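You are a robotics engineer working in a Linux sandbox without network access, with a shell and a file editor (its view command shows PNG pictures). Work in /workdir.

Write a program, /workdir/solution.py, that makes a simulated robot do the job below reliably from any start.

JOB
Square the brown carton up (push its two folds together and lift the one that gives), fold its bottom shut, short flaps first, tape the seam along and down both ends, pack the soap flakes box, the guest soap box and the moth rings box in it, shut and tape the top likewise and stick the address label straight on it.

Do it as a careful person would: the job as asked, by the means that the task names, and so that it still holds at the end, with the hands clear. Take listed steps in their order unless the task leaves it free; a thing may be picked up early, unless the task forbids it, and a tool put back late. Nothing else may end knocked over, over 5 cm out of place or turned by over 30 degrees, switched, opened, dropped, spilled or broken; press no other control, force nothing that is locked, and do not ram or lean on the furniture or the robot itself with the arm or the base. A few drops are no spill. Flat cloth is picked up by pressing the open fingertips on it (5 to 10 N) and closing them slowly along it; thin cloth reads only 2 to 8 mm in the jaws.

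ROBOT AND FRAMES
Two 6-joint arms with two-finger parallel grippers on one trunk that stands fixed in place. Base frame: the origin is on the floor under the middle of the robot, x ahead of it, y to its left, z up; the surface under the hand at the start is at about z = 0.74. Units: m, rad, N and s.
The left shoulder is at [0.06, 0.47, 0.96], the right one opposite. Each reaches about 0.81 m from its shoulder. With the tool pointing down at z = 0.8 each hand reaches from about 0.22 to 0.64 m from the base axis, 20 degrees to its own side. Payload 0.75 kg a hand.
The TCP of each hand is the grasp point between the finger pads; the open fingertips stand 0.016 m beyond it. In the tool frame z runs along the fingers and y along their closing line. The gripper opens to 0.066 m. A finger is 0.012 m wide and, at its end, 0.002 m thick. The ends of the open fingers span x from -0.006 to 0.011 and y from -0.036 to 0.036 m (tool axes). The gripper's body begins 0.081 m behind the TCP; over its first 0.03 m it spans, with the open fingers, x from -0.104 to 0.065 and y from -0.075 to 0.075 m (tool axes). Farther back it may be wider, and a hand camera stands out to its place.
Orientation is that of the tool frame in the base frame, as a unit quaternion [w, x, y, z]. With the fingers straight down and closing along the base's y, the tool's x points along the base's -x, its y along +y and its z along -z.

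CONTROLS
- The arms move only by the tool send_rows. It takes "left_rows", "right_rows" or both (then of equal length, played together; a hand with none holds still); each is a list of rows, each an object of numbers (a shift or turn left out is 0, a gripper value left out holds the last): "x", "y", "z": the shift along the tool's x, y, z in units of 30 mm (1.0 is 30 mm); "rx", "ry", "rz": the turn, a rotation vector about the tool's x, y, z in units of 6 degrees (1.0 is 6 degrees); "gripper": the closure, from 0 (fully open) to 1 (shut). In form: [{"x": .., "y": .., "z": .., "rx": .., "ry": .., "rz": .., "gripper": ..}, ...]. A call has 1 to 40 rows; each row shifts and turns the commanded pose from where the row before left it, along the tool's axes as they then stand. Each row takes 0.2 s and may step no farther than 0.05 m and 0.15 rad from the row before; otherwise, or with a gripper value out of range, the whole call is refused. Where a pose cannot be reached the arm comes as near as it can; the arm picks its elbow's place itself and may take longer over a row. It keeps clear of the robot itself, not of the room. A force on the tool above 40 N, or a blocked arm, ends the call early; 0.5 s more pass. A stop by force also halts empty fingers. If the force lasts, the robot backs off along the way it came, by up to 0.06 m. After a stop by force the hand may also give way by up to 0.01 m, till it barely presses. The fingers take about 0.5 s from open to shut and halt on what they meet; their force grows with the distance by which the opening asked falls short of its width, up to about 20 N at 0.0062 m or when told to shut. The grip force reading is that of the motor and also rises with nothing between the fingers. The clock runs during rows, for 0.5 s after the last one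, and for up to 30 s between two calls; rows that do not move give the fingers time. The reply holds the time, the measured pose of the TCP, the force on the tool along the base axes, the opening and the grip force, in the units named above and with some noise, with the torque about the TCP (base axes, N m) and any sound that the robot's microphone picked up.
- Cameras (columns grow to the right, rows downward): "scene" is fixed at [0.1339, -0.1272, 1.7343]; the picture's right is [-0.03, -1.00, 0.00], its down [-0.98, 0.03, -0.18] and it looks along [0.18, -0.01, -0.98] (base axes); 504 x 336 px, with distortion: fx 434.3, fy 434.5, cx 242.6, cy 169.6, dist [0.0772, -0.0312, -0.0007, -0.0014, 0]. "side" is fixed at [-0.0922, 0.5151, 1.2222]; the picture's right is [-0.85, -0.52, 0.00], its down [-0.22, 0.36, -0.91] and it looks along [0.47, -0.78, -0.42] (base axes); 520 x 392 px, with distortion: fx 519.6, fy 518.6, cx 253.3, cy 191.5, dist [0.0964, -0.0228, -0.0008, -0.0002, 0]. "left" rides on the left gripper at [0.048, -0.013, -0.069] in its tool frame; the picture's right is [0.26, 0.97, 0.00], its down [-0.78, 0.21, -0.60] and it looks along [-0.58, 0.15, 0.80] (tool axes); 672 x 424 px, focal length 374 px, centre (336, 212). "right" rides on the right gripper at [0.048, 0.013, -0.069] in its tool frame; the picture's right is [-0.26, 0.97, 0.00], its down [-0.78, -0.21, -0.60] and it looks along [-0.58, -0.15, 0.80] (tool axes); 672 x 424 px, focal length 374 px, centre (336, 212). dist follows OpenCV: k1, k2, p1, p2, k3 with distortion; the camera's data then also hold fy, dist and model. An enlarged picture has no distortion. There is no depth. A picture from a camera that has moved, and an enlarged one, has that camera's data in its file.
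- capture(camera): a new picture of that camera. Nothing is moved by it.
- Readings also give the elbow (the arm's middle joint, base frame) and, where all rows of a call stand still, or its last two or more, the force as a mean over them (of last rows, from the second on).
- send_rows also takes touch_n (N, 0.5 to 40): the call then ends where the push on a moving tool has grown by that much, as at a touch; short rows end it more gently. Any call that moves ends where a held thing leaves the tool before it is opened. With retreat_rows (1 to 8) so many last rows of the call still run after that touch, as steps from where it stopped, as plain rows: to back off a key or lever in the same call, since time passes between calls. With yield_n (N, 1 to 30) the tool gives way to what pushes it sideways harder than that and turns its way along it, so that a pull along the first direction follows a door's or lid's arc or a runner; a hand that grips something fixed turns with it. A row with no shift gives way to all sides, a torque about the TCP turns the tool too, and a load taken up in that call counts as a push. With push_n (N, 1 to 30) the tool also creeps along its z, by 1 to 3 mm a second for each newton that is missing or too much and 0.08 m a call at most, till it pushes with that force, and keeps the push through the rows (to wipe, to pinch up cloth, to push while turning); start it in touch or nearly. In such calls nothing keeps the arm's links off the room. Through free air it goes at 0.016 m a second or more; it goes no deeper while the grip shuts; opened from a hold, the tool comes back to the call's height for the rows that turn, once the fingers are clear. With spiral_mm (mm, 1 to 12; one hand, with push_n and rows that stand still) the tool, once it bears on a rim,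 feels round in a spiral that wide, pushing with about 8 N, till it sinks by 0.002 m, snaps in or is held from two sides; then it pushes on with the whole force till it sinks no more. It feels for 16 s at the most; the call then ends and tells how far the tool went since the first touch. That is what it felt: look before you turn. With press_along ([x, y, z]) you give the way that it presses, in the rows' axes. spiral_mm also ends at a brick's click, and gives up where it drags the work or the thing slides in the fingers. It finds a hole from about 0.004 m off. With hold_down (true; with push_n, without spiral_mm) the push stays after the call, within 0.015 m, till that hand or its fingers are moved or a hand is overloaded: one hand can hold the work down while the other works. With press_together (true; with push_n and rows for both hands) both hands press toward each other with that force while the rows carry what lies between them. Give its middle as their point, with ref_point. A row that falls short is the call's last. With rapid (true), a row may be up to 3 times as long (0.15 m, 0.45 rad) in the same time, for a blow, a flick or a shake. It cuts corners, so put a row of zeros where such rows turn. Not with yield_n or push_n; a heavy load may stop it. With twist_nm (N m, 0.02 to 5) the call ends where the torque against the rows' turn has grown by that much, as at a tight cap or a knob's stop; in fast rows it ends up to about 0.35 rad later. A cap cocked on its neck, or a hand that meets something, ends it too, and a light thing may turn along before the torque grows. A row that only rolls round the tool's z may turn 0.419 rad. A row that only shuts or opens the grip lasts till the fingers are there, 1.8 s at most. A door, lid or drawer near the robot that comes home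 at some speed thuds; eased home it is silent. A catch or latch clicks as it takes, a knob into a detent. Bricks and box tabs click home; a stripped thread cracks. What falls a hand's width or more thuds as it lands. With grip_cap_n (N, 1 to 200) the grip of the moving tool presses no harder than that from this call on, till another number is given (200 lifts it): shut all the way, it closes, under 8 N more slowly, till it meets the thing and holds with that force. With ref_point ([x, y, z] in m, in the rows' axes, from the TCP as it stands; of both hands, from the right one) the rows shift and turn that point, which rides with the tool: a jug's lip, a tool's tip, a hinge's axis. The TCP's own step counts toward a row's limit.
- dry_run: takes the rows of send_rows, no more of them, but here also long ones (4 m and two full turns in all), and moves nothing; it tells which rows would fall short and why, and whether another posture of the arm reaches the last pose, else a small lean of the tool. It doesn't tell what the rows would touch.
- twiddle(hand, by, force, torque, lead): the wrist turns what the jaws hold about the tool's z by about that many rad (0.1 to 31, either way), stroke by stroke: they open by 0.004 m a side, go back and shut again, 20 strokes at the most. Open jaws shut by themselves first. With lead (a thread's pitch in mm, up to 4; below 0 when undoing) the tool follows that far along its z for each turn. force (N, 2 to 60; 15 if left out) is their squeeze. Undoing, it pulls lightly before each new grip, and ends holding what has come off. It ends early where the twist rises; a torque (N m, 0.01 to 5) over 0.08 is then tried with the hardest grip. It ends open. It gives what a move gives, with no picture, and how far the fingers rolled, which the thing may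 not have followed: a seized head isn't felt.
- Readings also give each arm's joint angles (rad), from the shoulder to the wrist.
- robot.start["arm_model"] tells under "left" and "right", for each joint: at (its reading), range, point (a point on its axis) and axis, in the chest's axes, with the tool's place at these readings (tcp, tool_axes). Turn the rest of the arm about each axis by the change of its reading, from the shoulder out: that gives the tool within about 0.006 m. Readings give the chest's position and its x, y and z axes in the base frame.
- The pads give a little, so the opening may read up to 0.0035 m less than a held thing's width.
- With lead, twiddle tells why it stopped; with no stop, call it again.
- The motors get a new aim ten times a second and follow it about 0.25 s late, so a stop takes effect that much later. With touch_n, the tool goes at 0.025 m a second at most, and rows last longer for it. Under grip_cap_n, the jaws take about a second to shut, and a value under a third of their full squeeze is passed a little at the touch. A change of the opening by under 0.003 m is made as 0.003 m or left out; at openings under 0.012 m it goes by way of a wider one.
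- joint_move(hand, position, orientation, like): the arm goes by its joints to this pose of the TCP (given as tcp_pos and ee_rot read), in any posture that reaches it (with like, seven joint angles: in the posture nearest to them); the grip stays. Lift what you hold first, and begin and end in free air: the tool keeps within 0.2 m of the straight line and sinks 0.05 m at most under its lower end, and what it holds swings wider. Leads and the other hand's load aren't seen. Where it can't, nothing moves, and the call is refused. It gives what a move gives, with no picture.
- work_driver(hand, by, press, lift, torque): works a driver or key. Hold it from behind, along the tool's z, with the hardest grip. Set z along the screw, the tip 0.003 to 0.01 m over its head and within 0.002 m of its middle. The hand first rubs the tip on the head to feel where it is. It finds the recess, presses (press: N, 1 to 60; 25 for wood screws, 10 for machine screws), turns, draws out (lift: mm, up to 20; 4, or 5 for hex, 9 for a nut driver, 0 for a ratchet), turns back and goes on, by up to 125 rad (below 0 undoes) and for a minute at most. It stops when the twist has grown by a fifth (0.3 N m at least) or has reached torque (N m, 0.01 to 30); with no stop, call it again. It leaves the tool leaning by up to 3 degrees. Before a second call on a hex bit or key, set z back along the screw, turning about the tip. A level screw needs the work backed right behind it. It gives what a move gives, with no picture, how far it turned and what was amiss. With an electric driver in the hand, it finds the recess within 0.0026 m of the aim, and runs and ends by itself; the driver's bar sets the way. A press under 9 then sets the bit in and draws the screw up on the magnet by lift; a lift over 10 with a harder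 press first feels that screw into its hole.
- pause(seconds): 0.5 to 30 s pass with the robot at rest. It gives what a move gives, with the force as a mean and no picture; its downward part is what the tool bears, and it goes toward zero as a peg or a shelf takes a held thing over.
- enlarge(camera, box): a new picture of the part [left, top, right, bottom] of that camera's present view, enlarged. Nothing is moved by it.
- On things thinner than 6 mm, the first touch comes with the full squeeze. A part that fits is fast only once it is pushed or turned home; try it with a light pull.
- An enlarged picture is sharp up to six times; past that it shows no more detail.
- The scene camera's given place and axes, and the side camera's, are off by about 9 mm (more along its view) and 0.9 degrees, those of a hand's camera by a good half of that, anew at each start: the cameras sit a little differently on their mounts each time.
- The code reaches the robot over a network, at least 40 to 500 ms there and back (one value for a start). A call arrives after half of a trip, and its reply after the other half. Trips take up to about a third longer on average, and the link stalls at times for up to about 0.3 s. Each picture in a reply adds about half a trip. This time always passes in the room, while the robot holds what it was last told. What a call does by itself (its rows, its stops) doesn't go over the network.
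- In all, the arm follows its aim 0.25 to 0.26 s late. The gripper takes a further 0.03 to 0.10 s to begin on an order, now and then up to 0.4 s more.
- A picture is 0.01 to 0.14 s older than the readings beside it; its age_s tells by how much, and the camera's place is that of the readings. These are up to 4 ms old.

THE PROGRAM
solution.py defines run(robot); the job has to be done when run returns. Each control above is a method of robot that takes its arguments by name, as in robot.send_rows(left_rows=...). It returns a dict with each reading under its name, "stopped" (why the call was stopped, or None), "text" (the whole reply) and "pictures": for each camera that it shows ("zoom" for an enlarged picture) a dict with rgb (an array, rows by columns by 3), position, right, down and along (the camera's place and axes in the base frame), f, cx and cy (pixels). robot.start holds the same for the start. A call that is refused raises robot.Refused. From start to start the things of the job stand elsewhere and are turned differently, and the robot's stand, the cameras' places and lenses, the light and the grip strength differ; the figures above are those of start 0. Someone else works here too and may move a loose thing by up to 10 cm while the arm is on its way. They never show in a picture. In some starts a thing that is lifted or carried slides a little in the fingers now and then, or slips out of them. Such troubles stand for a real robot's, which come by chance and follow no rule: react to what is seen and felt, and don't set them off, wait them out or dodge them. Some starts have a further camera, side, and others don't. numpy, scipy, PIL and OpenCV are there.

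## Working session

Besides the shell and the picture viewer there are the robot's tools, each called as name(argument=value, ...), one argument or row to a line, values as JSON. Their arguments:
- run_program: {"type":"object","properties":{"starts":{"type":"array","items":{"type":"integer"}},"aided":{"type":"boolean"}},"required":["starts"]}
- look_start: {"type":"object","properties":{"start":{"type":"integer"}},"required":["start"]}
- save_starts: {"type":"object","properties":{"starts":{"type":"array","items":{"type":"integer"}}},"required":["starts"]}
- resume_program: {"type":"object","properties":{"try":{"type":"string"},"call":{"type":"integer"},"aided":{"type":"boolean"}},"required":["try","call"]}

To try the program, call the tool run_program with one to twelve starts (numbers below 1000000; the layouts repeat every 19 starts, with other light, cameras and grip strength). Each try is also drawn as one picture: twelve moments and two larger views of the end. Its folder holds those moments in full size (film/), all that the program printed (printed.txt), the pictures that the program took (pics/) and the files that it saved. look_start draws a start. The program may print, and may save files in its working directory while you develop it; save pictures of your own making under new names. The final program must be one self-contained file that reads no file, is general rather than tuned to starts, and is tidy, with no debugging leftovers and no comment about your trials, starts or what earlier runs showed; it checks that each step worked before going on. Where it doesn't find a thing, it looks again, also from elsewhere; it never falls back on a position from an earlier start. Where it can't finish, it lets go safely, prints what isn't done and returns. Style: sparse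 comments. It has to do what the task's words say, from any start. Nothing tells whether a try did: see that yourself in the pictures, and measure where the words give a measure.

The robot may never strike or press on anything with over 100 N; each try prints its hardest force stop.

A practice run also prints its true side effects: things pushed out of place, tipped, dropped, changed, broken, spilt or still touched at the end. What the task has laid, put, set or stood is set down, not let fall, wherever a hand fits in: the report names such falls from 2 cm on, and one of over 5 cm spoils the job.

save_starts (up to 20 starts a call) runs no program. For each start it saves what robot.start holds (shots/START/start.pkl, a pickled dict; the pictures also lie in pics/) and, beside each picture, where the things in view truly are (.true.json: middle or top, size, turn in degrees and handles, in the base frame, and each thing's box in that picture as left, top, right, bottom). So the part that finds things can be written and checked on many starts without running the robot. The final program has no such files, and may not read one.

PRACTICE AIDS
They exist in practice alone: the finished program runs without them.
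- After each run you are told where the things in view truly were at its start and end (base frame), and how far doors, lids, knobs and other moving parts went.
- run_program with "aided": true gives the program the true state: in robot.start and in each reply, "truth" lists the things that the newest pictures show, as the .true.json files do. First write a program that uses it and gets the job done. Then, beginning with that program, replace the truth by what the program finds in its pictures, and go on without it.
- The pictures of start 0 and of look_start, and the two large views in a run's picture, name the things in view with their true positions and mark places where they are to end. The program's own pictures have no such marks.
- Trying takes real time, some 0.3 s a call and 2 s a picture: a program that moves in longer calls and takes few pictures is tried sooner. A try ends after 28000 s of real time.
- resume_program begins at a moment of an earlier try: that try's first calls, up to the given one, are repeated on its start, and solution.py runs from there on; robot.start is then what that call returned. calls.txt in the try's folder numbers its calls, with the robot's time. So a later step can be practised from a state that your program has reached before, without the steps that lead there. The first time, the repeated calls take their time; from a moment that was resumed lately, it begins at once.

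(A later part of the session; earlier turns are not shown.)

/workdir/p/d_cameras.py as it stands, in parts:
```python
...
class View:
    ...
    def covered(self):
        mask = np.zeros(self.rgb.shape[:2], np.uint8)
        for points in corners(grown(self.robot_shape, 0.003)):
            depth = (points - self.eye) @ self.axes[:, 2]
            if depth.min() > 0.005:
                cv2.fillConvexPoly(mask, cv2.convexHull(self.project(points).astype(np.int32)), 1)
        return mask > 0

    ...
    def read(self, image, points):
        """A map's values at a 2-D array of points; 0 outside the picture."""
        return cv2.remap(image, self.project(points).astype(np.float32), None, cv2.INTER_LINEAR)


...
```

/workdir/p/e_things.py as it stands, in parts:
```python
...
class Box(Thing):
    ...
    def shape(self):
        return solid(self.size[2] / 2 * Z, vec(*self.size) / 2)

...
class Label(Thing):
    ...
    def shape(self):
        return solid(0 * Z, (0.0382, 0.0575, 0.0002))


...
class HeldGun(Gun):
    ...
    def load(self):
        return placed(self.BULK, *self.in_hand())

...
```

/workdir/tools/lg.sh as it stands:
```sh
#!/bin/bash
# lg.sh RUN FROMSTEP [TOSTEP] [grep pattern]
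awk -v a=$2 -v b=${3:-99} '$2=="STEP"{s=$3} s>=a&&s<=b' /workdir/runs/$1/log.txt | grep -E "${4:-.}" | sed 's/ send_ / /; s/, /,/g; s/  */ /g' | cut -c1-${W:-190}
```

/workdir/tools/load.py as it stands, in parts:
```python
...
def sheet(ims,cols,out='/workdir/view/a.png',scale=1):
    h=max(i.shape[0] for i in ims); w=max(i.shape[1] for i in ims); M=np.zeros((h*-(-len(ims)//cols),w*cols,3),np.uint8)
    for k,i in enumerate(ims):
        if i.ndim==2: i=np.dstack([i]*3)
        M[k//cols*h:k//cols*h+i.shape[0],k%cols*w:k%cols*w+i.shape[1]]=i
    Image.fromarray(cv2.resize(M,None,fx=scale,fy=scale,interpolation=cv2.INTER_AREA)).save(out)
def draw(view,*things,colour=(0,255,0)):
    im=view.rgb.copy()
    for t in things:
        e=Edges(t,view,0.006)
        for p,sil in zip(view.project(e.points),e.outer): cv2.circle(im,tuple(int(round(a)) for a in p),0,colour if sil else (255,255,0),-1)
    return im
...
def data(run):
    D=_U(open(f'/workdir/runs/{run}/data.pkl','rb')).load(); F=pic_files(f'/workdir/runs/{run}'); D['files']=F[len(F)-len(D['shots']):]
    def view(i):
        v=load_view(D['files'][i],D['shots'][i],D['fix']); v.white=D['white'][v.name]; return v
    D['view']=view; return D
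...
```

```bash
cd /workdir && cat p/b_kinematics.py p/c_arms.py
```

```text
# ---------------------------------------------------------------- the robot's shape and kinematics

HANDS = ('left', 'right')
SIDE = {'left': -1, 'right': 1}
OTHER = {'left': 'right', 'right': 'left'}
SHOULDER = {'left': vec(0.06, 0.47, 0.96), 'right': vec(0.06, -0.47, 0.96)}
LOW = vec(-3.054, -1.815, 0.24, -3.054, -1.8326, -3.054)
HIGH = vec(3.054, 1.2217, 3.1067, 3.054, 2.199, 3.054)
LEVER = vec(0.6, 0.6, 0.45, 0.2, 0.22, 0.11)
OPEN = 0.066
DOWN = np.diag([-1., 1., -1.])
PLATFORM = block((-0.4, -0.7, 0.6), (0.175, 0.7, 0.832))
UPPER_ARM = joined([block((-0.025, -0.05, 0.06), (0.025, 0.05, 0.31)), block((0, -0.055, 0.27), (0.09, 0.055, 0.33))])
FOREARM = joined([block((-0.028, -0.05, -0.02), (0.028, 0.05, 0.2)), block((-0.03, -0.04, 0.2), (0.03, 0.04, 0.32))])
FINGER_CUTS = (0, 0.007, 0.016, 0.028, 0.043, 0.06, 0.091)
ARM_PARTS, BODY_PARTS, FINGER_PARTS = 4, 5, 2 * (len(FINGER_CUTS) - 1)


def spin(axis, angle):
    R = np.zeros(np.shape(angle) + (3, 3))
    i, j = (axis + 1) % 3, (axis + 2) % 3
    R[..., axis, axis] = 1
    R[..., i, i] = R[..., j, j] = np.cos(angle)
    R[..., j, i] = np.sin(angle)
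    R[..., i, j] = -R[..., j, i]
    return R


def links(hand, q):
    upper = spin(2, SIDE[hand] * q[..., 0]) @ spin(1, q[..., 1])
    elbow = SHOULDER[hand] + upper @ vec(0.06, 0, 0.3)
    fore = upper @ spin(1, q[..., 2])
    tool = fore @ spin(2, SIDE[hand] * q[..., 3]) @ spin(1, q[..., 4]) @ spin(2, SIDE[hand] * q[..., 5])
    return (SHOULDER[hand], upper), (elbow, fore), (elbow + 0.3 * fore[..., 2] + 0.2 * tool[..., 2], tool)


def forward(hand, q):
    return links(hand, q)[2]


def jacobian(hand, q):
    p, R = forward(hand, q + 1e-4 * np.eye(7, 6, -1))
    dR = R[1:] @ R[0].T
    return np.vstack([(p[1:] - p[0]).T, dR[:, 2, 1], dR[:, 0, 2], dR[:, 1, 0]]) / 1e-4


def postures(hand, poses):
    """The continuous joint paths through a dense list of poses; none if one is out of reach."""
    p, R = (np.array(part) for part in zip(*poses))
    wrist = p - 0.2 * R[:, :, 2] - SHOULDER[hand]
    far, upper, kink = norm(wrist), math.hypot(0.06, 0.3), math.atan2(0.06, 0.3)
    if far.max() > upper + 0.3 - 1e-4 or far.min() < 0.05:
        return []
    waist = np.arctan2(wrist[:, 1], wrist[:, 0])
    lift = (np.arctan2(norm(wrist[:, :2]), wrist[:, 2]) - kink
            - np.arccos((upper ** 2 + far ** 2 - 0.09) / (2 * upper * far)))
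    bend = np.pi + kink - np.arccos((upper ** 2 + 0.09 - far ** 2) / (0.6 * upper))
    M = np.swapaxes(spin(2, waist) @ spin(1, lift + bend), 1, 2) @ R
    g, out = SIDE[hand], []
    for flip in (1, -1):
        q = np.column_stack([g * waist, lift, bend, g * np.arctan2(flip * M[:, 1, 2], flip * M[:, 0, 2]),
                             flip * np.arccos(np.clip(M[:, 2, 2], -1, 1)),
                             g * np.arctan2(flip * M[:, 2, 1], -flip * M[:, 2, 0])])
        out.append(np.unwrap(q, axis=0))
    return out


def nearest_posture(hand, poses, like):
    paths = [q + 2 * np.pi * np.round((like - q[0]) / (2 * np.pi)) for q in postures(hand, poses)]
    return min(paths, key=lambda q: np.abs(q[0] - like).sum(), default=None)


def joint_room(q):
    """Least distance of read joint angles from their limits and from the wrist's singularity."""
    return min((q - LOW).min(), (HIGH - q).min(), np.abs(q[..., 4]).min() - 0.1)


def spare_reach(q):
    """What the arm has left, in metres, before it is stretched or a joint is at a limit."""
    stretch = math.sqrt(0.1836 + 0.18356 * math.cos(q[..., 2].min() - 0.197))
    return min(0.606 - stretch, 0.15 * (joint_room(q) - 0.03))


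def hand_shape(hand, width):
    y = SIDE[hand] * 0.013
    parts = [block((-0.033, -0.035, -0.225), (0.03, 0.035, -0.1)),
             block((-0.033, -0.075, -0.1), (0.027, 0.075, -0.075)),
             block((0.035, y - 0.011, -0.088), (0.057, y + 0.011, -0.068)),
             block((-0.104, -0.022, -0.125), (-0.055, 0.022, -0.085)),
             block((-0.055, -0.02, -0.125), (-0.03, 0.02, -0.1))]
    for near, far in zip(FINGER_CUTS, FINGER_CUTS[1:]):
        d = min(0.064, 0.3 * near + 0.7 * far)
        parts += [block((-0.001 - 0.42 * d, s * (width / 2 + 0.087 * near), 0.016 - far),
                        (0.008 + 0.31 * d, s * (width / 2 + 0.002 + 0.42 * d), 0.016 - near)) for s in (-1, 1)]
    return joined(parts)


def arm_shape(hand, q, tool_shape):
    upper, fore, tool = links(hand, q)
    return np.concatenate([placed(UPPER_ARM, *upper), placed(FOREARM, *fore), placed(tool_shape, *tool)], axis=-3)


def tip_at(point, axes, y=0.0, x=0.0035, depth=0.0):
    """The tool pose that puts a place at the fingers' ends on a point."""
    return point - axes @ vec(x, y, 0.016 - depth), axes


# ---------------------------------------------------------------- moving the arms

STICTION = vec(3.4, 15, 7.5, 4, 5, 4) * 1e-3
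NOTHING = joined([])


def sag(q):
    return vec(0, -0.012 - 0.057 * (0.06 * math.cos(q[1]) + 0.3 * math.sin(q[1])), -0.006, 0, 0, 0)


def eased(path):
    """Slows the end of a joint path so that the arm does not overshoot."""
    return np.vstack([path[:-1], path[-2] + np.outer([0.62, 0.88, 1], path[-1] - path[-2])])


class Arms:
    """Drives the arms in true joint angles, which are the read ones plus a calibrated offset."""

    def __init__(self, robot):
        self.robot, self.last = robot, robot.start
        self.offset = {hand: np.zeros(6) for hand in HANDS}
        self.width = {hand: self.last[hand + '_width'] for hand in HANDS}
        self.load = {hand: NOTHING for hand in HANDS}
        self.sent, self.aim, self.drag, self.bias, self.unsure = {}, {}, {}, {}, {}
        self.heard = ''
        for hand in HANDS:
            self.resync(hand)

    def call(self, name, **arguments):
        self.last = getattr(self.robot, name)(**arguments)
        self.heard += ''.join(line for line in self.last['text'].splitlines() if line.startswith('heard'))
        if self.last['stopped'] or 'out of reach' in self.last['text']:
            for hand in HANDS:
                if name == 'pause' or hand + '_rows' in arguments or hand == arguments.get('hand'):
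                    self.resync(hand)
            return False
        return True

    def pause(self):
        return self.call('pause', seconds=0.5)

    def read_pose(self, hand):
        w, x, y, z = self.last[hand + '_ee_rot']
        return np.array(self.last[hand + '_tcp_pos']), Rotation.from_quat([x, y, z, w]).as_matrix()

    def read_joints(self, hand):
        coarse = np.delete(self.last[hand + '_joint angles'], 2)
        fine = nearest_posture(hand, [self.read_pose(hand)], coarse)
        return fine[0] if fine is not None and np.abs(fine[0] - coarse).max() < 0.012 else coarse

    def joints(self, hand):
        return self.read_joints(hand) + self.offset[hand]

    def pose(self, hand):
        return forward(hand, self.joints(hand))

    def goal(self, hand):
        return forward(hand, self.aim[hand])

    def opening(self, hand):
        return self.last[hand + '_width']

    def force(self, hand):
        return np.array(self.last[hand + '_wrist_force'])

    def tool_shape(self, hand, width=None):
        return joined([hand_shape(hand, max(self.width[hand], self.opening(hand)) if width is None else width),
                       self.load[hand]])

    def shape(self, hand):
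        return arm_shape(hand, self.joints(hand), self.tool_shape(hand))

    def resync(self, hand):
        self.sent[hand], self.aim[hand] = self.read_pose(hand), self.joints(hand)
        self.drag[hand], self.bias[hand], self.unsure[hand] = np.zeros(6), np.zeros(6), True

    def command(self, hand, q):
        """The pose to ask for so that the joints come to rest at q, despite weight and friction."""
        self.drag[hand] = np.clip(self.drag[hand] + (q - self.aim[hand]) / 0.003, -1, 1)
        self.aim[hand] = q
        return q - self.offset[hand] + sag(q) + STICTION * self.drag[hand] + self.bias[hand]

    def swing(self, hand, q):
        """One move by the joints; it also fixes what the commanded pose is."""
        asked = self.command(hand, q)
        self.sent[hand], self.unsure[hand] = forward(hand, asked), False
        x, y, z, w = Rotation.from_matrix(self.sent[hand][1]).as_quat().tolist()
        try:
            return self.call('joint_move', hand=hand, position=self.sent[hand][0].tolist(), orientation=[w, x, y, z],
                             like=np.insert(asked, 2, 0).tolist())
        except self.robot.Refused:
            self.resync(hand)
            return False

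    def follow(self, paths, widths=(), **options):
        """Plays joint paths of equal length, a row for each entry. False if the robot stopped early."""
        self.width.update(widths)
        rows = {hand: [] for hand in paths}
        for entry in zip(*paths.values()):
            poses = {hand: forward(hand, self.command(hand, q)) for hand, q in zip(paths, entry)}
            n = max(steps_between(self.sent[hand], poses[hand], 0.049, 0.147) for hand in paths)
            for hand in paths:
                for p, R in blend(self.sent[hand], poses[hand], np.arange(1, n + 1) / n):
                    p0, R0 = self.sent[hand]
                    values = [*(p - p0) @ R0 / 0.03, *np.degrees(turn_of(R0.T @ R)) / 6]
                    row = dict(zip(('x', 'y', 'z', 'rx', 'ry', 'rz'), map(float, values)))
                    if hand in widths:
                        row['gripper'] = float(np.clip(1 - widths[hand] / OPEN, 0, 1))
                    rows[hand].append(row)
                    self.sent[hand] = p0 + R0 @ vec(*values[:3]) * 0.03, R0 @ turned(np.radians(values[3:]) * 6)
        return all(self.call('send_rows', **{hand + '_rows': part[i:i + 40] for hand, part in rows.items()}, **options)
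                   for i in range(0, max(map(len, rows.values())), 40))

    def grip(self, hand, width, **options):
        return self.follow({hand: [self.aim[hand]]}, {hand: width}, **options)

    def trace(self, tracks, step, turn=0.12):
        """Joint paths from the present aim through pose lists."""
        n = max(map(len, tracks.values()))
        dense = fill({hand: [self.goal(hand), *track, *track[-1:] * (n - len(track))]
                      for hand, track in tracks.items()}, step, turn)
        paths = {hand: nearest_posture(hand, poses, self.aim[hand]) for hand, poses in dense.items()}
        for hand, q in paths.items():
            if q is None or joint_room(q[1:] - self.offset[hand]) < -0.03:
                raise Trouble(f'the {hand} hand cannot reach where it has to go')
        return paths

    def move(self, tracks, step, turn):
        return self.follow({hand: eased(q)[1:] for hand, q in self.trace(tracks, step, turn).items()})

    def relax(self):
        self.bias = {hand: np.zeros(6) for hand in HANDS}

    def correct(self, hand, free):
        """Leans the command against a load, so that the fingertips keep their aim across a direction."""
        (p, R), (P, Q) = self.pose(hand), self.goal(hand)
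        error = P + 0.016 * Q[:, 2] - p - 0.016 * R[:, 2]
        twist = np.r_[error - free * (error @ free), turn_of(Q @ R.T)]
        self.bias[hand] = self.bias[hand] + 0.8 * np.linalg.lstsq(jacobian(hand, self.joints(hand)), twist, 1e-2)[0]


class Room:
    """Known obstacles, and collision-free joint paths among them."""

    def __init__(self, arms):
        self.arms = arms
        self.things = {'table': (block((-0.2, -2, 0.5), (2, 2, TABLE)), 0.02), 'platform': (PLATFORM, 0.025),
                       'behind': (block((-0.6, -0.3, 0.8), (0.0, 0.3, 2)), 0.02)}
        self.random = np.random.default_rng(0)

    def put(self, name, solids, margin=0.025):
        self.things[name] = solids, margin

    def obstacles(self, without=()):
        kept = [thing for name, thing in self.things.items() if name not in without]
        return joined(solids for solids, _ in kept), np.concatenate([[m] * len(solids) for solids, m in kept])

    def clearance(self, hand, q, tool_shape, obstacles):
        """Gaps between an arm's parts, but the upper arm, and obstacles along a joint path."""
        shape = arm_shape(hand, q, tool_shape)
        own = gaps(shape[:, ARM_PARTS + 1:], np.concatenate([shape[:, :3], np.broadcast_to(self.base(hand), (len(q), 1, 5, 3))], 1))
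        return gaps(shape[:, 1:], obstacles), own.min((1, 2))

    @staticmethod
    def base(hand):
        return solid(SHOULDER[hand] - 0.04 * Z, (0.075, 0.075, 0.1))

    def route(self, hand, goal):
        """Corner points of a path from the present aim to a goal, by a two-way random tree."""
        arms, start = self.arms, self.arms.aim[hand]
        tool, other = arms.tool_shape(hand), arms.shape(OTHER[hand])
        solids, margins = self.obstacles()
        solids, margins = joined([solids, other]), np.r_[np.maximum(margins, 0.022), [0.04] * len(other)]
        at_ends, own_at_ends = self.clearance(hand, np.array([start, goal]), tool, solids)
        low, high = LOW + arms.offset[hand] + 0.06, HIGH + arms.offset[hand] - 0.06

        def length(a, b):
            return norm((a - b) * LEVER)

        def free_share(a, b):
            q = np.linspace(a, b, 2 + int(length(a, b) / 0.015))
            for first in range(1, len(q), 12):
                part = q[first:first + 12]
                gap, own = self.clearance(hand, part, tool, solids)
                need = margins
                for end, there in zip((start, goal), at_ends):
                    need = np.minimum(need, there - 0.003 + 0.1 * length(part, end)[:, None, None])
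                blocked = (gap < need).any((1, 2)) | (own < min(0.01, own_at_ends.min() - 0.003))
                if blocked.any():
                    return (first + blocked.argmax() - 1) / (len(q) - 1)
            return 1

        def free(a, b):
            return free_share(a, b) == 1

        def grow(tree, target):
            nearest = min(tree, key=lambda path: length(path[-1], target))
            share = free_share(nearest[-1], target)
            if share > 0:
                tree.append(nearest + [target if share == 1 else nearest[-1] + (target - nearest[-1]) * share * 0.7])
                return tree[-1]

        trees, path = ([[start]], [[goal]]), [start, goal] if free(start, goal) else None
        for i in range(1500):
            if path:
                break
            tree, spread = trees[i % 2], self.random.uniform(0.03, 0.15 + 0.0003 * i)
            centre = start + (goal - start) * self.random.uniform() if i % 4 < 2 else tree[self.random.integers(len(tree))][-1]
            sample = centre + self.random.normal(0, spread, 6) / np.maximum(LEVER, 0.3)
            one = grow(tree, np.clip(sample, low, high))
            two = one and grow(trees[1 - i % 2], one[-1])
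            if two and length(one[-1], two[-1]) < 1e-9:
                path = (one + two[-2::-1])[::1 - 2 * (i % 2)]
        if not path:
            raise Trouble(f'no free way for the {hand} hand')
        for _ in range(25 if len(path) > 2 else 0):
            i, j = np.sort(self.random.integers(len(path) - 1, size=2))
            a, b = (path[k] + (path[k + 1] - path[k]) * self.random.uniform() for k in (i, j))
            if i < j and free(a, b):
                path[i + 1:j + 1] = [a, b]
        for i in range(len(path) - 2, 0, -1):
            if free(path[i - 1], path[i + 1]):
                del path[i]
        return path

    def travel(self, hand, goal):
        """Moves a hand through free air; the wrist's singularity is crossed by a joint move."""
        arms = self.arms
        arms.bias[hand] = np.zeros(6)
        if arms.unsure[hand]:
            arms.swing(hand, arms.joints(hand))
        corners_, path = self.route(hand, goal), [arms.aim[hand]]
        for a, b in zip(corners_, corners_[1:]):
            n = max(norm((a - b) * LEVER) / 0.05, np.abs(a - b).max() / 0.13)
            path += list(eased(np.linspace(a, b, 2 + int(n)))[1:])
        path = np.array(path)
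        singular = np.abs(path[:, 4] - arms.offset[hand][4]) < 0.15
        awkward = singular[1:] | singular[:-1]
        for by_joints, group in itertools.groupby(range(1, len(path)), key=lambda i: awkward[i - 1]):
            part = path[list(group)]
            stops = part[::-8][::-1]
            if not (all(arms.swing(hand, q) for q in stops) if by_joints else arms.follow({hand: part})):
                raise Trouble(f'the {hand} hand was stopped on its way')
        if np.abs(arms.joints(hand) - goal).max() > 0.1 and not arms.swing(hand, goal):
            raise Trouble(f'the {hand} hand did not arrive')

    def slack(self, hand, q, tool, without=()):
        """How much room a joint path has to spare, in metres: to obstacles and, scaled, to joint limits."""
        solids, margins = self.obstacles((*without, 'table', 'platform'))
        read = q - self.arms.offset[hand]
        gap, own = self.clearance(hand, q, tool, solids)
        platform = gaps(arm_shape(hand, read, tool[:BODY_PARTS + FINGER_PARTS])[:, 2:], PLATFORM).min()
        table = corners(arm_shape(hand, q, tool[:BODY_PARTS]))[..., 2].min() - TABLE
        return min((gap - margins + 0.015).min(), own.min(), platform - 0.002, table, spare_reach(read))

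    def spare(self, solids, without=()):
        others, margins = self.obstacles((*without, 'table'))
        return (gaps(solids[None], others) - margins + 0.015).min()
```

```bash
cd /workdir && cat p/f_fitting.py p/i_survey.py; grep -n "^def \|^class " p/a_geometry.py p/d_cameras.py
```

```text
# ---------------------------------------------------------------- fitting models to pictures

EDGE_LINES = np.array([(np.insert(signs, k, 0), np.eye(3)[k]) for k in range(3) for signs in itertools.product((-1, 1), repeat=2)])


class Edges:
    """Points on the edges of a model that a view should show, with the solid seen on either side of them."""

    def __init__(self, thing, view, spacing=0.01, cover=NOTHING):
        solids = thing.solids()
        eye = np.einsum('kij,kj->ki', solids[:, 1:4], view.eye - solids[:, 0])
        facing = (EDGE_LINES[:, 0] * eye[:, None] > solids[:, None, 4]).any(2)
        count = np.round(2 * solids[:, 4] @ EDGE_LINES[:, 1].T / spacing + 0.1).astype(int) * facing
        part, line = np.divmod(np.repeat(np.arange(count.size), count.ravel()), 12)
        along = np.concatenate([(np.arange(n) + 0.5) / n * 2 - 1 for n in count.ravel()])
        self.part, self.local = part, EDGE_LINES[line, 0] + EDGE_LINES[line, 1] * along[:, None]
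        self.points = self.on(solids)
        across = cross(unit(self.points - view.eye), solids[part, 1 + line // 4])
        self.across, pixels = unit(across + 1e-9), view.project(self.points)
        self.keep(view.inside(pixels, 6) & (norm(across) > 0.3))
        self.keep(~view.covered[tuple(view.project(self.points).astype(int).T[::-1])])
        self.keep(cast(view.eye, self.points, joined([solids, cover]))[2] > -0.0015)
        (one, normal_one, past_one), (two, normal_two, past_two) = (
            cast(view.eye, self.points + side * self.across, solids) for side in (-0.0007, 0.0007))
        self.sides, self.outer = np.column_stack([one, two]), (one < 0) != (two < 0)
        unlike = np.array([[a != b for a in thing.colours] for b in thing.colours])[one, two]
        crease = (np.abs((normal_one * normal_two).sum(1)) < 0.8) | (np.abs(past_one - past_two) > 0.02)
        self.outer |= unlike & (one >= 0)
        self.keep(self.outer | crease & (one >= 0))

    def keep(self, which):
        vars(self).update({key: value[which] for key, value in vars(self).items()})

    def on(self, solids):
        own = solids[self.part]
        return own[:, 0] + np.einsum('ni,nij->nj', self.local * own[:, 4], own[:, 1:4])

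    def evidence(self, thing, view, offsets):
        """How much the picture looks like each edge, at even offsets across it."""
        step = offsets[1] - offsets[0]
        pixel = np.median(norm(self.points - view.eye)) / view.f
        k = max(1, round(pixel / step))
        wide = offsets[0] + step * np.arange(-2 * k, len(offsets) + 2 * k)
        points = self.points[:, None] + wide[:, None] * self.across[:, None]
        tint = view.read(view.tints, points)
        slope = norm((tint[:, 3 * k:-k] - tint[:, k:-3 * k]) * [1.5, 1.5, 1])
        shares = {colour: view.read(view.share(colour), points) / 2 + 0.5 for colour in set(thing.colours)}
        shares, n = np.array([shares[colour] for colour in thing.colours]), np.arange(len(points))
        fits = 1.0
        for (own, other), part in zip((self.sides.T, self.sides.T[::-1]), (slice(0, -4 * k), slice(4 * k, None))):
            fits = fits * np.where(own[:, None] >= 0, shares[own, n], 1 - shares[other, n])[:, part]
        near_best = cv2.dilate(slope, np.ones((1, 4 * k + 1)))
        return (slope / (near_best + 1e-6)) ** 4 * slope / (slope + 0.08) * (0.1 + fits) * np.where(self.outer, 1, 0.6)[:, None]


def search(thing, views, reach, turn, cover=NOTHING):
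    """The place and turn within some range at which the model's colours fit best, and how well, from -1 to 1."""
    random, radius = np.random.default_rng(0), np.ptp(corners(thing.solids())[..., :2], axis=(0, 1)).max() / 2
    blur = min(max(reach / 3, 0.006), 0.025, 0.6 * radius)
    centre = thing.middle()
    shifts, turns = sweep(-reach, reach, blur / 2), sweep(-turn, turn, math.degrees(blur / radius) / 1.5)
    shifts = np.array(list(itertools.product(shifts, shifts, [0])))
    score, total = np.zeros((len(turns), len(shifts))), 1e-9
    for view in views:
        edges = Edges(thing, view, 0.006, cover)
        edges.keep(edges.outer)
        if len(edges.points) < 5:
            continue
        which = random.integers(len(edges.points), size=240)
        points = edges.points[which] + random.uniform(-1.5 * blur, 1.5 * blur, (240, 1)) * edges.across[which]
        hit = cast(view.eye, points, thing.solids())[0]
        colour_of, sign = np.where(hit < 0, edges.sides[which].max(1), hit), np.where(hit < 0, -1., 1.)
        weight = len(edges.points) / 240
        total += len(edges.points)
        for colour in set(thing.colours):
            own = np.array([colour == other for other in thing.colours])[colour_of]
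            for i, angle in enumerate(turns if own.any() else ()):
                spots = centre + (points[own] - centre) @ rot(Z, angle).T + shifts[:, None]
                score[i] += weight * view.read(view.share(colour), spots) @ sign[own]
    score = score / total - 0.01 * norm(shifts) / reach - 0.01 * np.abs(turns)[:, None] / turn
    i, j = np.unravel_index(score.argmax(), score.shape)
    x, y, _ = centre + shifts[j] + rot(Z, turns[i]) @ (thing.at() - centre)
    thing = thing.but(x=x, y=y, yaw=thing.yaw + turns[i])
    if blur > 0.008:
        return search(thing, views, blur * 0.9, math.degrees(blur / radius), cover)
    return thing, score[i, j]


Fit = collections.namedtuple('Fit', 'thing share score')


def refine(thing, views, spread, cover=NOTHING):
    """Fits the values named in spread to the pictures' edges; tells the share of the outline found, and a score of all edges."""
    keys, first = list(spread), vec(*(getattr(thing, key) for key in spread))
    doubt = vec(*spread.values(), *(0.001 if view.name in HANDS else 0.002 for view in views for _ in 'uv'))
    change = np.zeros(len(doubt))
    for reach, blurs in ((0.012, (0.005, 0.003)), (0.006, (0.002, 0.0012)), (0.004, (0.001, 0.0007))):
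        offsets, rows, evidence, outer = np.linspace(-reach, reach, 25), [], [], []
        nudged = [thing.but(**{key: getattr(thing, key) + 0.01 * spread[key]}).solids() for key in keys]
        for i, view in enumerate(views):
            edges = Edges(thing, view, cover=cover)
            if len(edges.points) > 3:
                J = np.zeros((len(edges.points), len(doubt)))
                J[:, :len(keys)] = np.transpose([((edges.on(solids) - edges.points) * edges.across).sum(1) / 0.01 for solids in nudged])
                own = slice(len(keys) + 2 * i, len(keys) + 2 * i + 2)
                J[:, own] = edges.across @ view.axes[:, :2] * doubt[own]
                edges.points = edges.points + edges.across * (J[:, own] @ change[own])[:, None]
                rows.append(J)
                evidence.append(edges.evidence(thing, view, offsets))
                outer.append(edges.outer)
        if not rows:
            return Fit(thing, 0.0, 0.0)
        J, evidence, outer, step = np.concatenate(rows), np.concatenate(evidence), np.concatenate(outer), 0 * change
        for blur in np.repeat(blurs, 5):
            likely = evidence * np.exp(-0.5 * ((offsets - (J @ step)[:, None]) / blur) ** 2)
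            mass = likely.sum(1) + 1e-9
            weighted = J.T * (mass / (mass + 0.4)) / (3 * blur) ** 2
            step = np.linalg.solve(weighted @ J + np.eye(len(doubt)), weighted @ (likely @ offsets / mass) - change)
        change += step
        thing = thing.but(**dict(zip(keys, first + (change * doubt)[:len(keys)])))
    found = (evidence * (np.abs(offsets - (J @ step)[:, None]) < 0.002)).max(1) > 0.25
    return Fit(thing, found[outer].sum() / (outer.sum() + 5), found.sum() - 0.5 * len(found))


def best_fit(guesses, views, cover=NOTHING):
    return max((refine(guess, views, guess.doubts, cover) for guess in guesses), key=lambda fit: fit.score)


def locate(thing, views, cover):
    """Fits a thing near where it is thought to be and, unless that fits well, within a hand's length of there."""
    fits = []
    for reach, turn in ((0.018, 8), (0.13, 45)):
        fits.append(best_fit([search(thing, views, reach, turn, cover)[0]], views, cover))
        if fits[-1].share > 0.8:
            break
    return max(fits, key=lambda fit: fit.score)


def fit_flaps(carton, views, cover):
    """Tries each flap of a standing carton at all its likely angles."""
    for side in ('near', 'far', 'left', 'right') * 2:
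        angles = getattr(carton, side), -25, 0, 25, 50, 88
        fit = best_fit([carton.but(**{side: angle}) for angle in angles], views, cover)
        carton = fit.thing
    return fit


def bare_ends(c, views):
    """The halves of the seam on which, or below whose end, no tape is seen."""
    bare = []
    for end, sign in SIDE.items():
        lane = [(x, 0.002, Z) for x in sweep(0, 0.096, 0.008)] + [(0.1085, -z, sign * c.ex) for z in sweep(0.008, 0.036, 0.007)]
        points = np.array([[c.at(sign * x, y, z) for y in (-0.012, 0.012, -0.045, 0.045)] for x, z, _ in lane])
        normals, taped = np.array([normal for *_, normal in lane]), False
        for view in views:
            tint = view.read(cv2.blur(view.tints, (3, 3)), points)[..., :2] @ unit(vec(*ORANGE[:2]))
            clear = view.read(np.float32(~view.covered), points).min(1) > 0.9
            facing = (unit(view.eye - points[:, 0]) * normals).sum(1) > 0.3
            taped = taped | clear & facing & (tint[:, :2].min(1) - tint[:, 2:].mean(1) > 0.16)
        if not taped.all():
            bare.insert(0, end)
    return bare


# ---------------------------------------------------------------- finding things

TABLE_TOP = (0.001, 0.001, (0, 1), (-0.6, 0.3))
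CELL = 0.005


def table_grid(z):
    return np.stack(np.meshgrid(np.arange(0.1, 0.8, CELL), np.arange(-0.9, 0.9, CELL), [z], indexing='ij'), -1)[:, :, 0]


def nearest_views(thing, views, count):
    """The views that show most of a thing, the steep and close ones first."""
    points = corners(thing.solids()).reshape(-1, 3)

    def worth(view):
        pixels, line = view.project(points), view.eye - points.mean(0)
        seen = (~view.covered[tuple(pixels[view.inside(pixels)].astype(int).T[::-1])]).sum() / len(points)
        return seen ** 2 * unit(line)[2] ** 2 * min(view.f / norm(line), 900)
    return sorted(views, key=worth)[-count:]


def find(variants, views, turn, cover=NOTHING):
    """Looks anywhere on the table for a thing, in any of some variants. Gives the best fit."""
    points = corners(variants[0].solids()).reshape(-1, 3)
    grid, window = table_grid(points[:, 2].max() - 0.005), int(np.ptp(points[:, :2], axis=0).min() / CELL)
    likely = grid[..., 0] > 0.18
    for colour in set(variants[0].colours):
        shares = np.array([view.read(view.share(colour), grid) for view in views])
        likely = likely * cv2.blur(np.maximum(shares, 0).sum(0) / (np.abs(shares).sum(0) + 0.5), (window, window))
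    best = Fit(variants[0], 0.0, 0.0)
    for _ in range(4):
        spot = grid[np.unravel_index(likely.argmax(), likely.shape)]
        likely[norm(grid - spot) < 0.08] = 0
        for thing in variants:
            x, y, _ = spot + thing.at() - thing.middle()
            guess = thing.but(x=x, y=y)
            guess = search(guess, nearest_views(guess, views, 4), 0.06, turn, cover)[0]
            best = max(best, refine(guess, nearest_views(guess, views, 6), guess.doubts, cover), key=lambda fit: fit.share)
        if best.share > 0.55:
            break
    return best


def table_edges(views, solids):
    """How near to the robot and how far to its left the table is seen to reach."""
    grid = table_grid(TABLE)
    shares = np.array([view.read(cv2.blur(view.share(TABLE_TOP), (7, 7)), grid) for view in views])
    local = np.einsum('xyki,kji->xykj', grid[:, :, None] - solids[:, 0], solids[:, 1:4])
    free = (np.abs(local) > solids[:, 4] + 0.03).any(3).all(2)
    on, seen = (shares.max(0) > 0.5) & free, (np.abs(shares).max(0) > 0.5) & free
    x, y = grid[:, 0, 0], grid[0, :, 1]
    across, ahead = (y > -0.45) & (y < 0.35), (x > 0.27) & (x < 0.6)
    off_rows = on[:, across].sum(1) < 0.45 * seen[:, across].sum(1)
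    off_columns = on[ahead].sum(0) <= 0.45 * seen[ahead].sum(0)
    return x[off_rows & (x < 0.33)].max(initial=0.17) + CELL, y[off_columns & (y > 0.3)].min(initial=0.7)


def leaflet_solids(points):
    """The leaning leaflet from the points that lie on one slope, as wide as they allow; None if there are too few."""
    points, lean, best = points[(points[:, 0] > 0.42) & (points[:, 2] > TABLE + 0.02)], 30, (25, None, None)
    for yaw in sweep(-35, 35, 0.5):
        axes = rot(Z, yaw) @ rot(Y, lean)
        depth = (points - TABLE * Z) @ axes[:, 0]
        close = np.abs(depth[:, None] - depth) < 0.004
        if close.sum(1).max(initial=0) > best[0]:
            best = close.sum(1).max(), axes, points[close[close.sum(1).argmax()]]
    if best[1] is None:
        return None
    local = (best[2] - TABLE * Z) @ best[1]
    depth, (low, high) = np.median(local[:, 0]), np.percentile(local[:, 1], [1, 99])
    foot = depth * sin(lean) / cos(lean)
    return placed(block((depth, min(high - 0.42, low), foot), (depth + 0.12, max(low + 0.42, high), foot + 0.31)), TABLE * Z, best[1])


def survey(views, points):
    """All the things of the job by name, the leaflet's solids and the table's edges."""
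    wanted = [([Carton(yaw=-90)], 45), ([Feeder(yaw=-90)], 45), ([Gun(yaw=yaw) for yaw in (0, -35, 35)], 25)]
    wanted += [([Box(name=name, size=size, colours=[colour])], 90) for name, (size, colour) in BOXES.items()]
    things = {}
    for variants, turn in wanted:
        thing, share, _ = find(variants, views, turn)
        things[thing.name] = thing
        if share < 0.4:
            raise Trouble(f'the {thing.name} was not found')
    close = [view for view in views if view.name in HANDS]
    level = np.median([refine(thing, nearest_views(thing, close, 10), dict(PLACE, z=0.006)).thing.z
                       for thing in things.values() if not isinstance(thing, (Carton, Gun))])
    for thing in things.values():
        thing.become(refine(thing.but(z=level), nearest_views(thing, views, 8), PLACE).thing)
    leaflet = leaflet_solids(points)
    if leaflet is None:
        raise Trouble('the leaflet was not found')
    return things, leaflet, table_edges(views, joined(thing.bulk() for thing in things.values()))


p/a_geometry.py:15:class Trouble(Exception):
p/a_geometry.py:22:def vec(*values):
p/a_geometry.py:26:def sin(deg):
p/a_geometry.py:30:def cos(deg):
p/a_geometry.py:34:def norm(v):
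p/a_geometry.py:38:def unit(v):
p/a_geometry.py:42:def cross(a, b):
p/a_geometry.py:46:def heading(v):
p/a_geometry.py:50:def wrap(deg, period=360):
p/a_geometry.py:54:def sweep(first, last, step):
p/a_geometry.py:58:def turned(vector):
p/a_geometry.py:62:def turn_of(R):
p/a_geometry.py:66:def rot(axis, deg):
p/a_geometry.py:70:def frame(z, y):
p/a_geometry.py:76:def frame_x(z, x):
p/a_geometry.py:80:def moved(pose, shift):
p/a_geometry.py:84:def blend(a, b, shares):
p/a_geometry.py:89:def steps_between(a, b, step, turn=0.12):
p/a_geometry.py:93:def fill(paths, step, turn=0.12):
p/a_geometry.py:105:def solid(centre, half, axes=np.eye(3)):
p/a_geometry.py:109:def block(low, high):
p/a_geometry.py:113:def grown(solids, by):
p/a_geometry.py:117:def joined(sets):
p/a_geometry.py:121:def placed(solids, position, axes):
p/a_geometry.py:129:def seen_from(solids, position, axes):
p/a_geometry.py:136:def corners(solids):
p/a_geometry.py:140:def separation(a, b):
p/a_geometry.py:156:def gaps(moving, others, horizon=0.06):
p/a_geometry.py:169:def cast(eye, points, solids):
p/d_cameras.py:8:def looking(hand, eye, target, across):
p/d_cameras.py:15:def camera_pose(name, given, fix):
p/d_cameras.py:23:def tints(rgb):
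p/d_cameras.py:28:def table_tint(views):
p/d_cameras.py:33:class View:
p/d_cameras.py:85:def features(view):
p/d_cameras.py:93:def matches(one, two, found_one, found_two):
p/d_cameras.py:117:def feature_tracks(views):
p/d_cameras.py:144:def calibrate(views):
p/d_cameras.py:189:class Eyes:
```

```bash
cd /workdir && W=210 tools/lg.sh 076_start1 5 5 'LOOK|GUN|NOTE|STOP|SEEK|RECOV|FAIL|tape_right|hold_end|READY' | head -90
```

```text
348 READY carry left {'twist': -18,'tilt': 7,'sign': 1} 15 carry right {'twist': -18,'tilt': 7,'sign': 1} 15
352 LOOK#29 carton 342,-56,-88.5 w88 n53 r83 f43 l83 -> 343,-56,-88.5 w88 n53 r80 f43 l83 share 0.90 slr | T [0.271,-0.055,0.864] -89.0 t90 w87/87 F53 R89 B44 L89
363 LOOK#30 carton 354,-145,-90.0 w88 n53 r83 f43 l83 -> 355,-145,-91.8 w90 n51 r81 f41 l81 share 0.86 slr | T [0.283,-0.142,0.864] -92.0 t90 w90/90 F50 R87 B43 L87
364 READY take_gun right {} 15
367 LOOK#31 tape gun 488,-547,-7.0 -> 488,-546,-7.0 share 0.81 sr | T [0.581,-0.541,0.769] -7.0 t0
371 LOOK#32 tape gun 488,-546,-7.0 -> 489,-547,-6.8 share 0.69 sr | T [0.581,-0.541,0.769] -7.0 t0
376 READY show_gun right {} 15
380 GUN#33 0.2,0.0,5.7 swing -33.1 give -5.2 share 0.03 | T (array([ 2., 4.,11.]),-5.4)
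381 READY align_gun right {} 15
383 READY show_gun right {} 15
387 GUN#34 -0.0,0.0,4.9 swing -31.7 give -4.7 share 0.04 | T (array([ 3., 4.,11.]),-4.8)
388 to hold_end L[-7,9,-3] w66.1
388 READY hold_end left {'sign': 1} 15
392 LOOK#35 carton 355,-145,-91.8 w90 n51 r81 f41 l81 -> 353,-146,-91.8 w90 n51 r82 f42 l82 share 0.85 slr | T [0.283,-0.142,0.864] -92.0 t90 w90/90 F50 R87 B43 L87
393 hold_end.near L[1,-2,3] w66.1
394 hold_end.press L[1,1,12] w65.5
398 LOOK#36 carton 353,-146,-91.8 w90 n89 r90 f89 l90 -> 352,-145,-91.3 w90 n87 r90 f84 l91 share 0.85 slr | T [0.282,-0.143,0.864] -92.0 t90 w90/? F86 R89 B84 L89
399 to tape_right R[4,-2,-1] w21.6
399 READY tape_right right {} 15
400 tape_right.near R[6,1,1] w21.6
401 tape_right.press R[-2,-5,13] w21.6
402 tape_right.top R[1,2,2] w22.1
403 tape_right.edge R[0,3,-1] w21.8
404 tape_right.edge R[1,-7,-8] w21.8
405 tape_right.edge R[2,-10,-9] w21.8
406 tape_right.edge R[2,-11,-7] w21.8
407 tape_right.edge R[2,-11,-7] w21.8
408 tape_right.edge R[2,-10,-7] w21.8
409 tape_right.edge R[1,-11,-6] w21.8
410 tape_right.edge R[2,-10,-7] w22.1
411 tape_right.edge R[2,-11,-8] w22.1
412 tape_right.edge R[3,-6,-9] w22.4
413 tape_right.edge R[3,-7,-8] w22.4
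414 tape_right.edge R[1,-1,0] w22.4
415 tape_right.away R[0,-3,-7] w22.1
416 hold_end.away L[1,-2,-5] w66.1
419 LOOK#37 carton 352,-145,-91.3 w90 n87 r90 f84 l91 -> 362,-141,-86.8 w88 n85 r90 f85 l91 share 0.72 sl | T [0.29,-0.145,0.864] -87.0 t90 w88/88 F52 R88 B51 L88
419 NOTE hold_end.away the tape does not hold the flaps; trying again
433 READY watch left {'side': 0,'steep': 48,'flip': 1} 15
436 LOOK#38 carton 362,-140,-86.4 w88 n52 r87 f50 l87 -> 362,-139,-86.6 w88 n53 r84 f51 l88 share 0.94 sl | T [0.29,-0.145,0.864] -87.0 t90 w88/88 F52 R88 B51 L88
436 RECOVERED cart 362,-139,-86.6 w88 n53 r84 f51 l88 T [0.29,-0.145,0.864] -87.0 t90 w88/88 F52 R88 B51 L88; labe 596,126,-106.1 T -; tape 489,-547,-6.8 T [0.338,-0.529,1.082] -124.0 t92; soap 451,351,-0.0 T [
437 READY show_gun right {} 15
441 GUN#39 0.1,0.0,4.1 swing -15.8 give -3.8 share 0.13 | T (array([ 4., 3.,13.]),-6.1)
442 READY align_gun right {} 15
444 READY show_gun right {} 15
448 GUN#40 -0.1,0.0,4.4 swing -31.9 give -5.0 share 0.05 | T (array([ 2., 4.,13.]),-4.9)
449 to hold_end L[6,-8,0] w66.1
449 READY hold_end left {'sign': 1} 15
453 LOOK#41 carton 362,-139,-86.6 w88 n53 r84 f51 l88 -> 361,-142,-86.8 w89 n53 r84 f51 l87 share 0.90 slr | T [0.29,-0.145,0.864] -87.0 t90 w88/88 F52 R88 B51 L88
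454 hold_end.near L[-5,7,0] w66.1
455 hold_end.press L[2,-2,13] w65.5
459 LOOK#42 carton 361,-142,-86.8 w89 n89 r90 f89 l90 -> 362,-142,-86.5 w88 n89 r89 f88 l90 share 0.88 slr | T [0.291,-0.145,0.864] -87.0 t90 w88/? F88 R90 B86 L90
460 to tape_right R[6,-2,1] w21.6
460 READY tape_right right {} 15
461 tape_right.near R[3,1,1] w21.6
462 tape_right.press R[-2,-7,12] w21.8
463 tape_right.top R[0,1,2] w22.4
464 tape_right.edge R[-2,4,-1] w21.8
465 tape_right.edge R[4,-8,-8] w21.8
466 tape_right.edge R[2,-10,-7] w21.8
467 tape_right.edge R[3,-10,-9] w21.8
468 tape_right.edge R[3,-10,-7] w21.8
469 tape_right.edge R[3,-10,-7] w22.1
470 tape_right.edge R[2,-11,-7] w22.1
471 tape_right.edge R[4,-10,-7] w22.1
472 tape_right.edge R[3,-10,-8] w22.4
473 tape_right.edge R[3,-11,-8] w22.4
474 tape_right.edge R[4,-6,-9] w22.4
475 tape_right.edge R[0,-3,-1] w22.4
476 tape_right.away R[0,0,-9] w22.1
477 hold_end.away L[0,-1,-4] w66.1
480 LOOK#43 carton 362,-142,-86.5 w88 n89 r89 f88 l90 -> 371,-136,-81.1 w87 n88 r89 f89 l90 share 0.75 sl | T [0.299,-0.146,0.864] -81.0 t90 w87/87 F53 R89 B52 L89
480 NOTE hold_end.away the tape does not hold the flaps; trying again
494 READY watch left {'side': 0,'steep': 48,'flip': 1} 15
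497 LOOK#44 carton 371,-136,-81.0 w88 n53 r87 f51 l88 -> 371,-134,-81.0 w88 n53 r85 f51 l88 share 0.95 sl | T [0.299,-0.146,0.864] -81.0 t90 w87/87 F53 R89 B52 L89
497 RECOVERED cart 371,-134,-81.0 w88 n53 r85 f51 l88 T [0.299,-0.146,0.864] -81.0 t90 w87/87 F53 R89 B52 L89; labe 596,126,-106.2 T -; tape 489,-547,-6.8 T [0.337,-0.529,1.082] -125.0 t92; soap 451,351,0.5 T [
498 READY show_gun right {} 15
502 GUN#45 1.2,0.0,7.0 swing -8.6 give -3.9 share 0.21 | T (array([ 3., 4.,16.]),-6.7)
503 READY lay_gun right {'tilt': 30} 15
511 LOOK#46 tape gun 489,-547,-6.8 -> 497,-550,-6.9 share 0.81 sr | T [0.591,-0.545,0.769] -7.0 t0
513 READY carry left {'twist': -18,'tilt': 7,'sign': 1} 15 carry right {'twist': -18,'tilt': 7,'sign': 1} 15
517 LOOK#47 carton 371,-134,-81.0 w88 n53 r85 f51 l88 -> 372,-136,-80.9 w88 n53 r83 f51 l84 share 0.92 slr | T [0.299,-0.146,0.864] -81.0 t90 w87/87 F53 R89 B52 L89
528 LOOK#48 carton 354,-145,-90.0 w88 n53 r85 f51 l88 -> 357,-146,-91.2 w89 n53 r82 f50 l85 share 0.86 slr | T [0.284,-0.143,0.864] -91.0 t90 w88/88 F52 R89 B52 L89
529 READY take_gun right {} 15
532 LOOK#49 tape gun 497,-550,-6.9 -> 497,-550,-7.1 share 0.82 sr | T [0.591,-0.545,0.769] -7.0 t0
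536 LOOK#50 tape gun 497,-550,-7.1 -> 498,-550,-6.9 share 0.70 sr | T [0.591,-0.545,0.769] -7.0 t0
541 READY show_gun right {} 15
545 GUN#51 -0.0,0.0,5.4 swing -32.9 give -4.6 share 0.03 | T (array([ 2., 4.,15.]),-3.6)
546 READY align_gun right {} 15
548 READY show_gun right {} 15
```

```bash
cd /workdir && grep -h "GUN#" runs/076_start{0,9,12,14}/log.txt | cut -c1-140; cat > /tmp/g.py <<'E'
exec(open('/workdir/tools/load.py').read())
ims=[]
for run,k in (('076_start1',33),('076_start1',45),('076_start0',None),('076_start9',None),('076_start12',None),('076_start14',None)):
    D=data(run)
    if k is None: k=[i for i,l in enumerate(D['looks']) if isinstance(l[3],HeldGun)][0]
    n,tag,b,a,fit,T,sh=D['looks'][k]
    for i in sh:
        v=D['view'](i); print(run,k,v.name,v.rgb.shape, v.covered.mean())
        im=draw(v,fit[0]); im[v.covered]=im[v.covered]//2+np.uint8([0,0,60])
        ims.append(cv2.resize(im,None,fx=420/max(im.shape[:2]),fy=420/max(im.shape[:2])))
sheet(ims,4)
E
OMP_NUM_THREADS=1 python /tmp/g.py | tail -20
```

```text
342 GUN#30 0.1,0.0,14.5 swing -1.0 give -0.7 share 0.48 | T (array([10., -1.,  8.]), -1.6)
377 GUN#34 -0.2,0.0,15.6 swing -0.8 give -6.2 share 0.55 | T (array([11., -0.,  8.]), -1.0)
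401 GUN#37 -0.7,0.0,19.5 swing 0.3 give -1.2 share 0.52 | T (array([10., -1., 13.]), 0.1)
633 GUN#67 0.6,0.0,10.7 swing -1.2 give -2.4 share 0.36 | T (array([12., -1., 11.]), -1.2)
668 GUN#71 1.0,0.0,17.1 swing -1.6 give -6.5 share 0.47 | T (array([12., -1., 11.]), -1.9)
692 GUN#74 1.7,0.0,21.8 swing -0.8 give -1.5 share 0.48 | T (array([12., -1., 16.]), -1.3)
359 GUN#31 0.1,0.0,7.7 swing -32.5 give -4.9 share 0.02 | T (array([-1.,  2., 15.]), 1.0)
366 GUN#32 0.7,0.0,15.0 swing 2.1 give -1.6 share 0.51 | T (array([-1.,  2., 14.]), 2.5)
322 GUN#28 -0.1,0.0,5.0 swing 31.1 give -4.8 share 0.02 | T (array([ 1.,  6., 14.]), 4.9)
329 GUN#29 0.0,0.0,4.0 swing 30.7 give -4.9 share 0.02 | T (array([ 1.,  6., 14.]), 4.8)
313 GUN#26 0.5,0.0,13.7 swing -0.5 give -1.5 share 0.56 | T (array([-3.,  2., 11.]), -1.4)
347 GUN#30 1.1,0.0,15.7 swing -0.1 give -6.3 share 0.59 | T (array([-2.,  2., 13.]), 0.1)
371 GUN#33 0.9,0.0,20.4 swing 1.1 give -1.7 share 0.58 | T (array([-2.,  2., 17.]), -0.1)
720 GUN#76 -0.7,0.0,14.2 swing -1.6 give -1.6 share 0.58 | T (array([-5.,  2., 12.]), -3.2)
754 GUN#80 -1.0,0.0,16.8 swing -1.4 give -6.5 share 0.56 | T (array([-5.,  2., 14.]), -1.8)
778 GUN#83 -1.1,0.0,20.9 swing -0.0 give -2.0 share 0.61 | T (array([-5.,  2., 18.]), -1.1)
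076_start1 33 scene (332, 504, 3) 0.0010578026391279403
076_start1 33 right (424, 672, 3) 0.5115081704851752
076_start1 45 scene (332, 504, 3) 0.01727146681965959
076_start1 45 right (424, 672, 3) 0.5104131570080862
076_start0 30 scene (332, 504, 3) 0.06466341556703002
076_start0 30 left (424, 672, 3) 0.45812275381850853
076_start0 30 right (424, 672, 3) 0.6021591419586703
076_start9 31 scene (332, 504, 3) 0.0006095811818703385
076_start9 31 right (424, 672, 3) 0.5961295485175202
076_start12 28 scene (332, 504, 3) 0.10057491872250908
076_start12 28 right (424, 672, 3) 0.5981932277628033
076_start14 26 scene (332, 504, 3) 0.057157200229489384
076_start14 26 right (424, 672, 3) 0.6652838611859838
```

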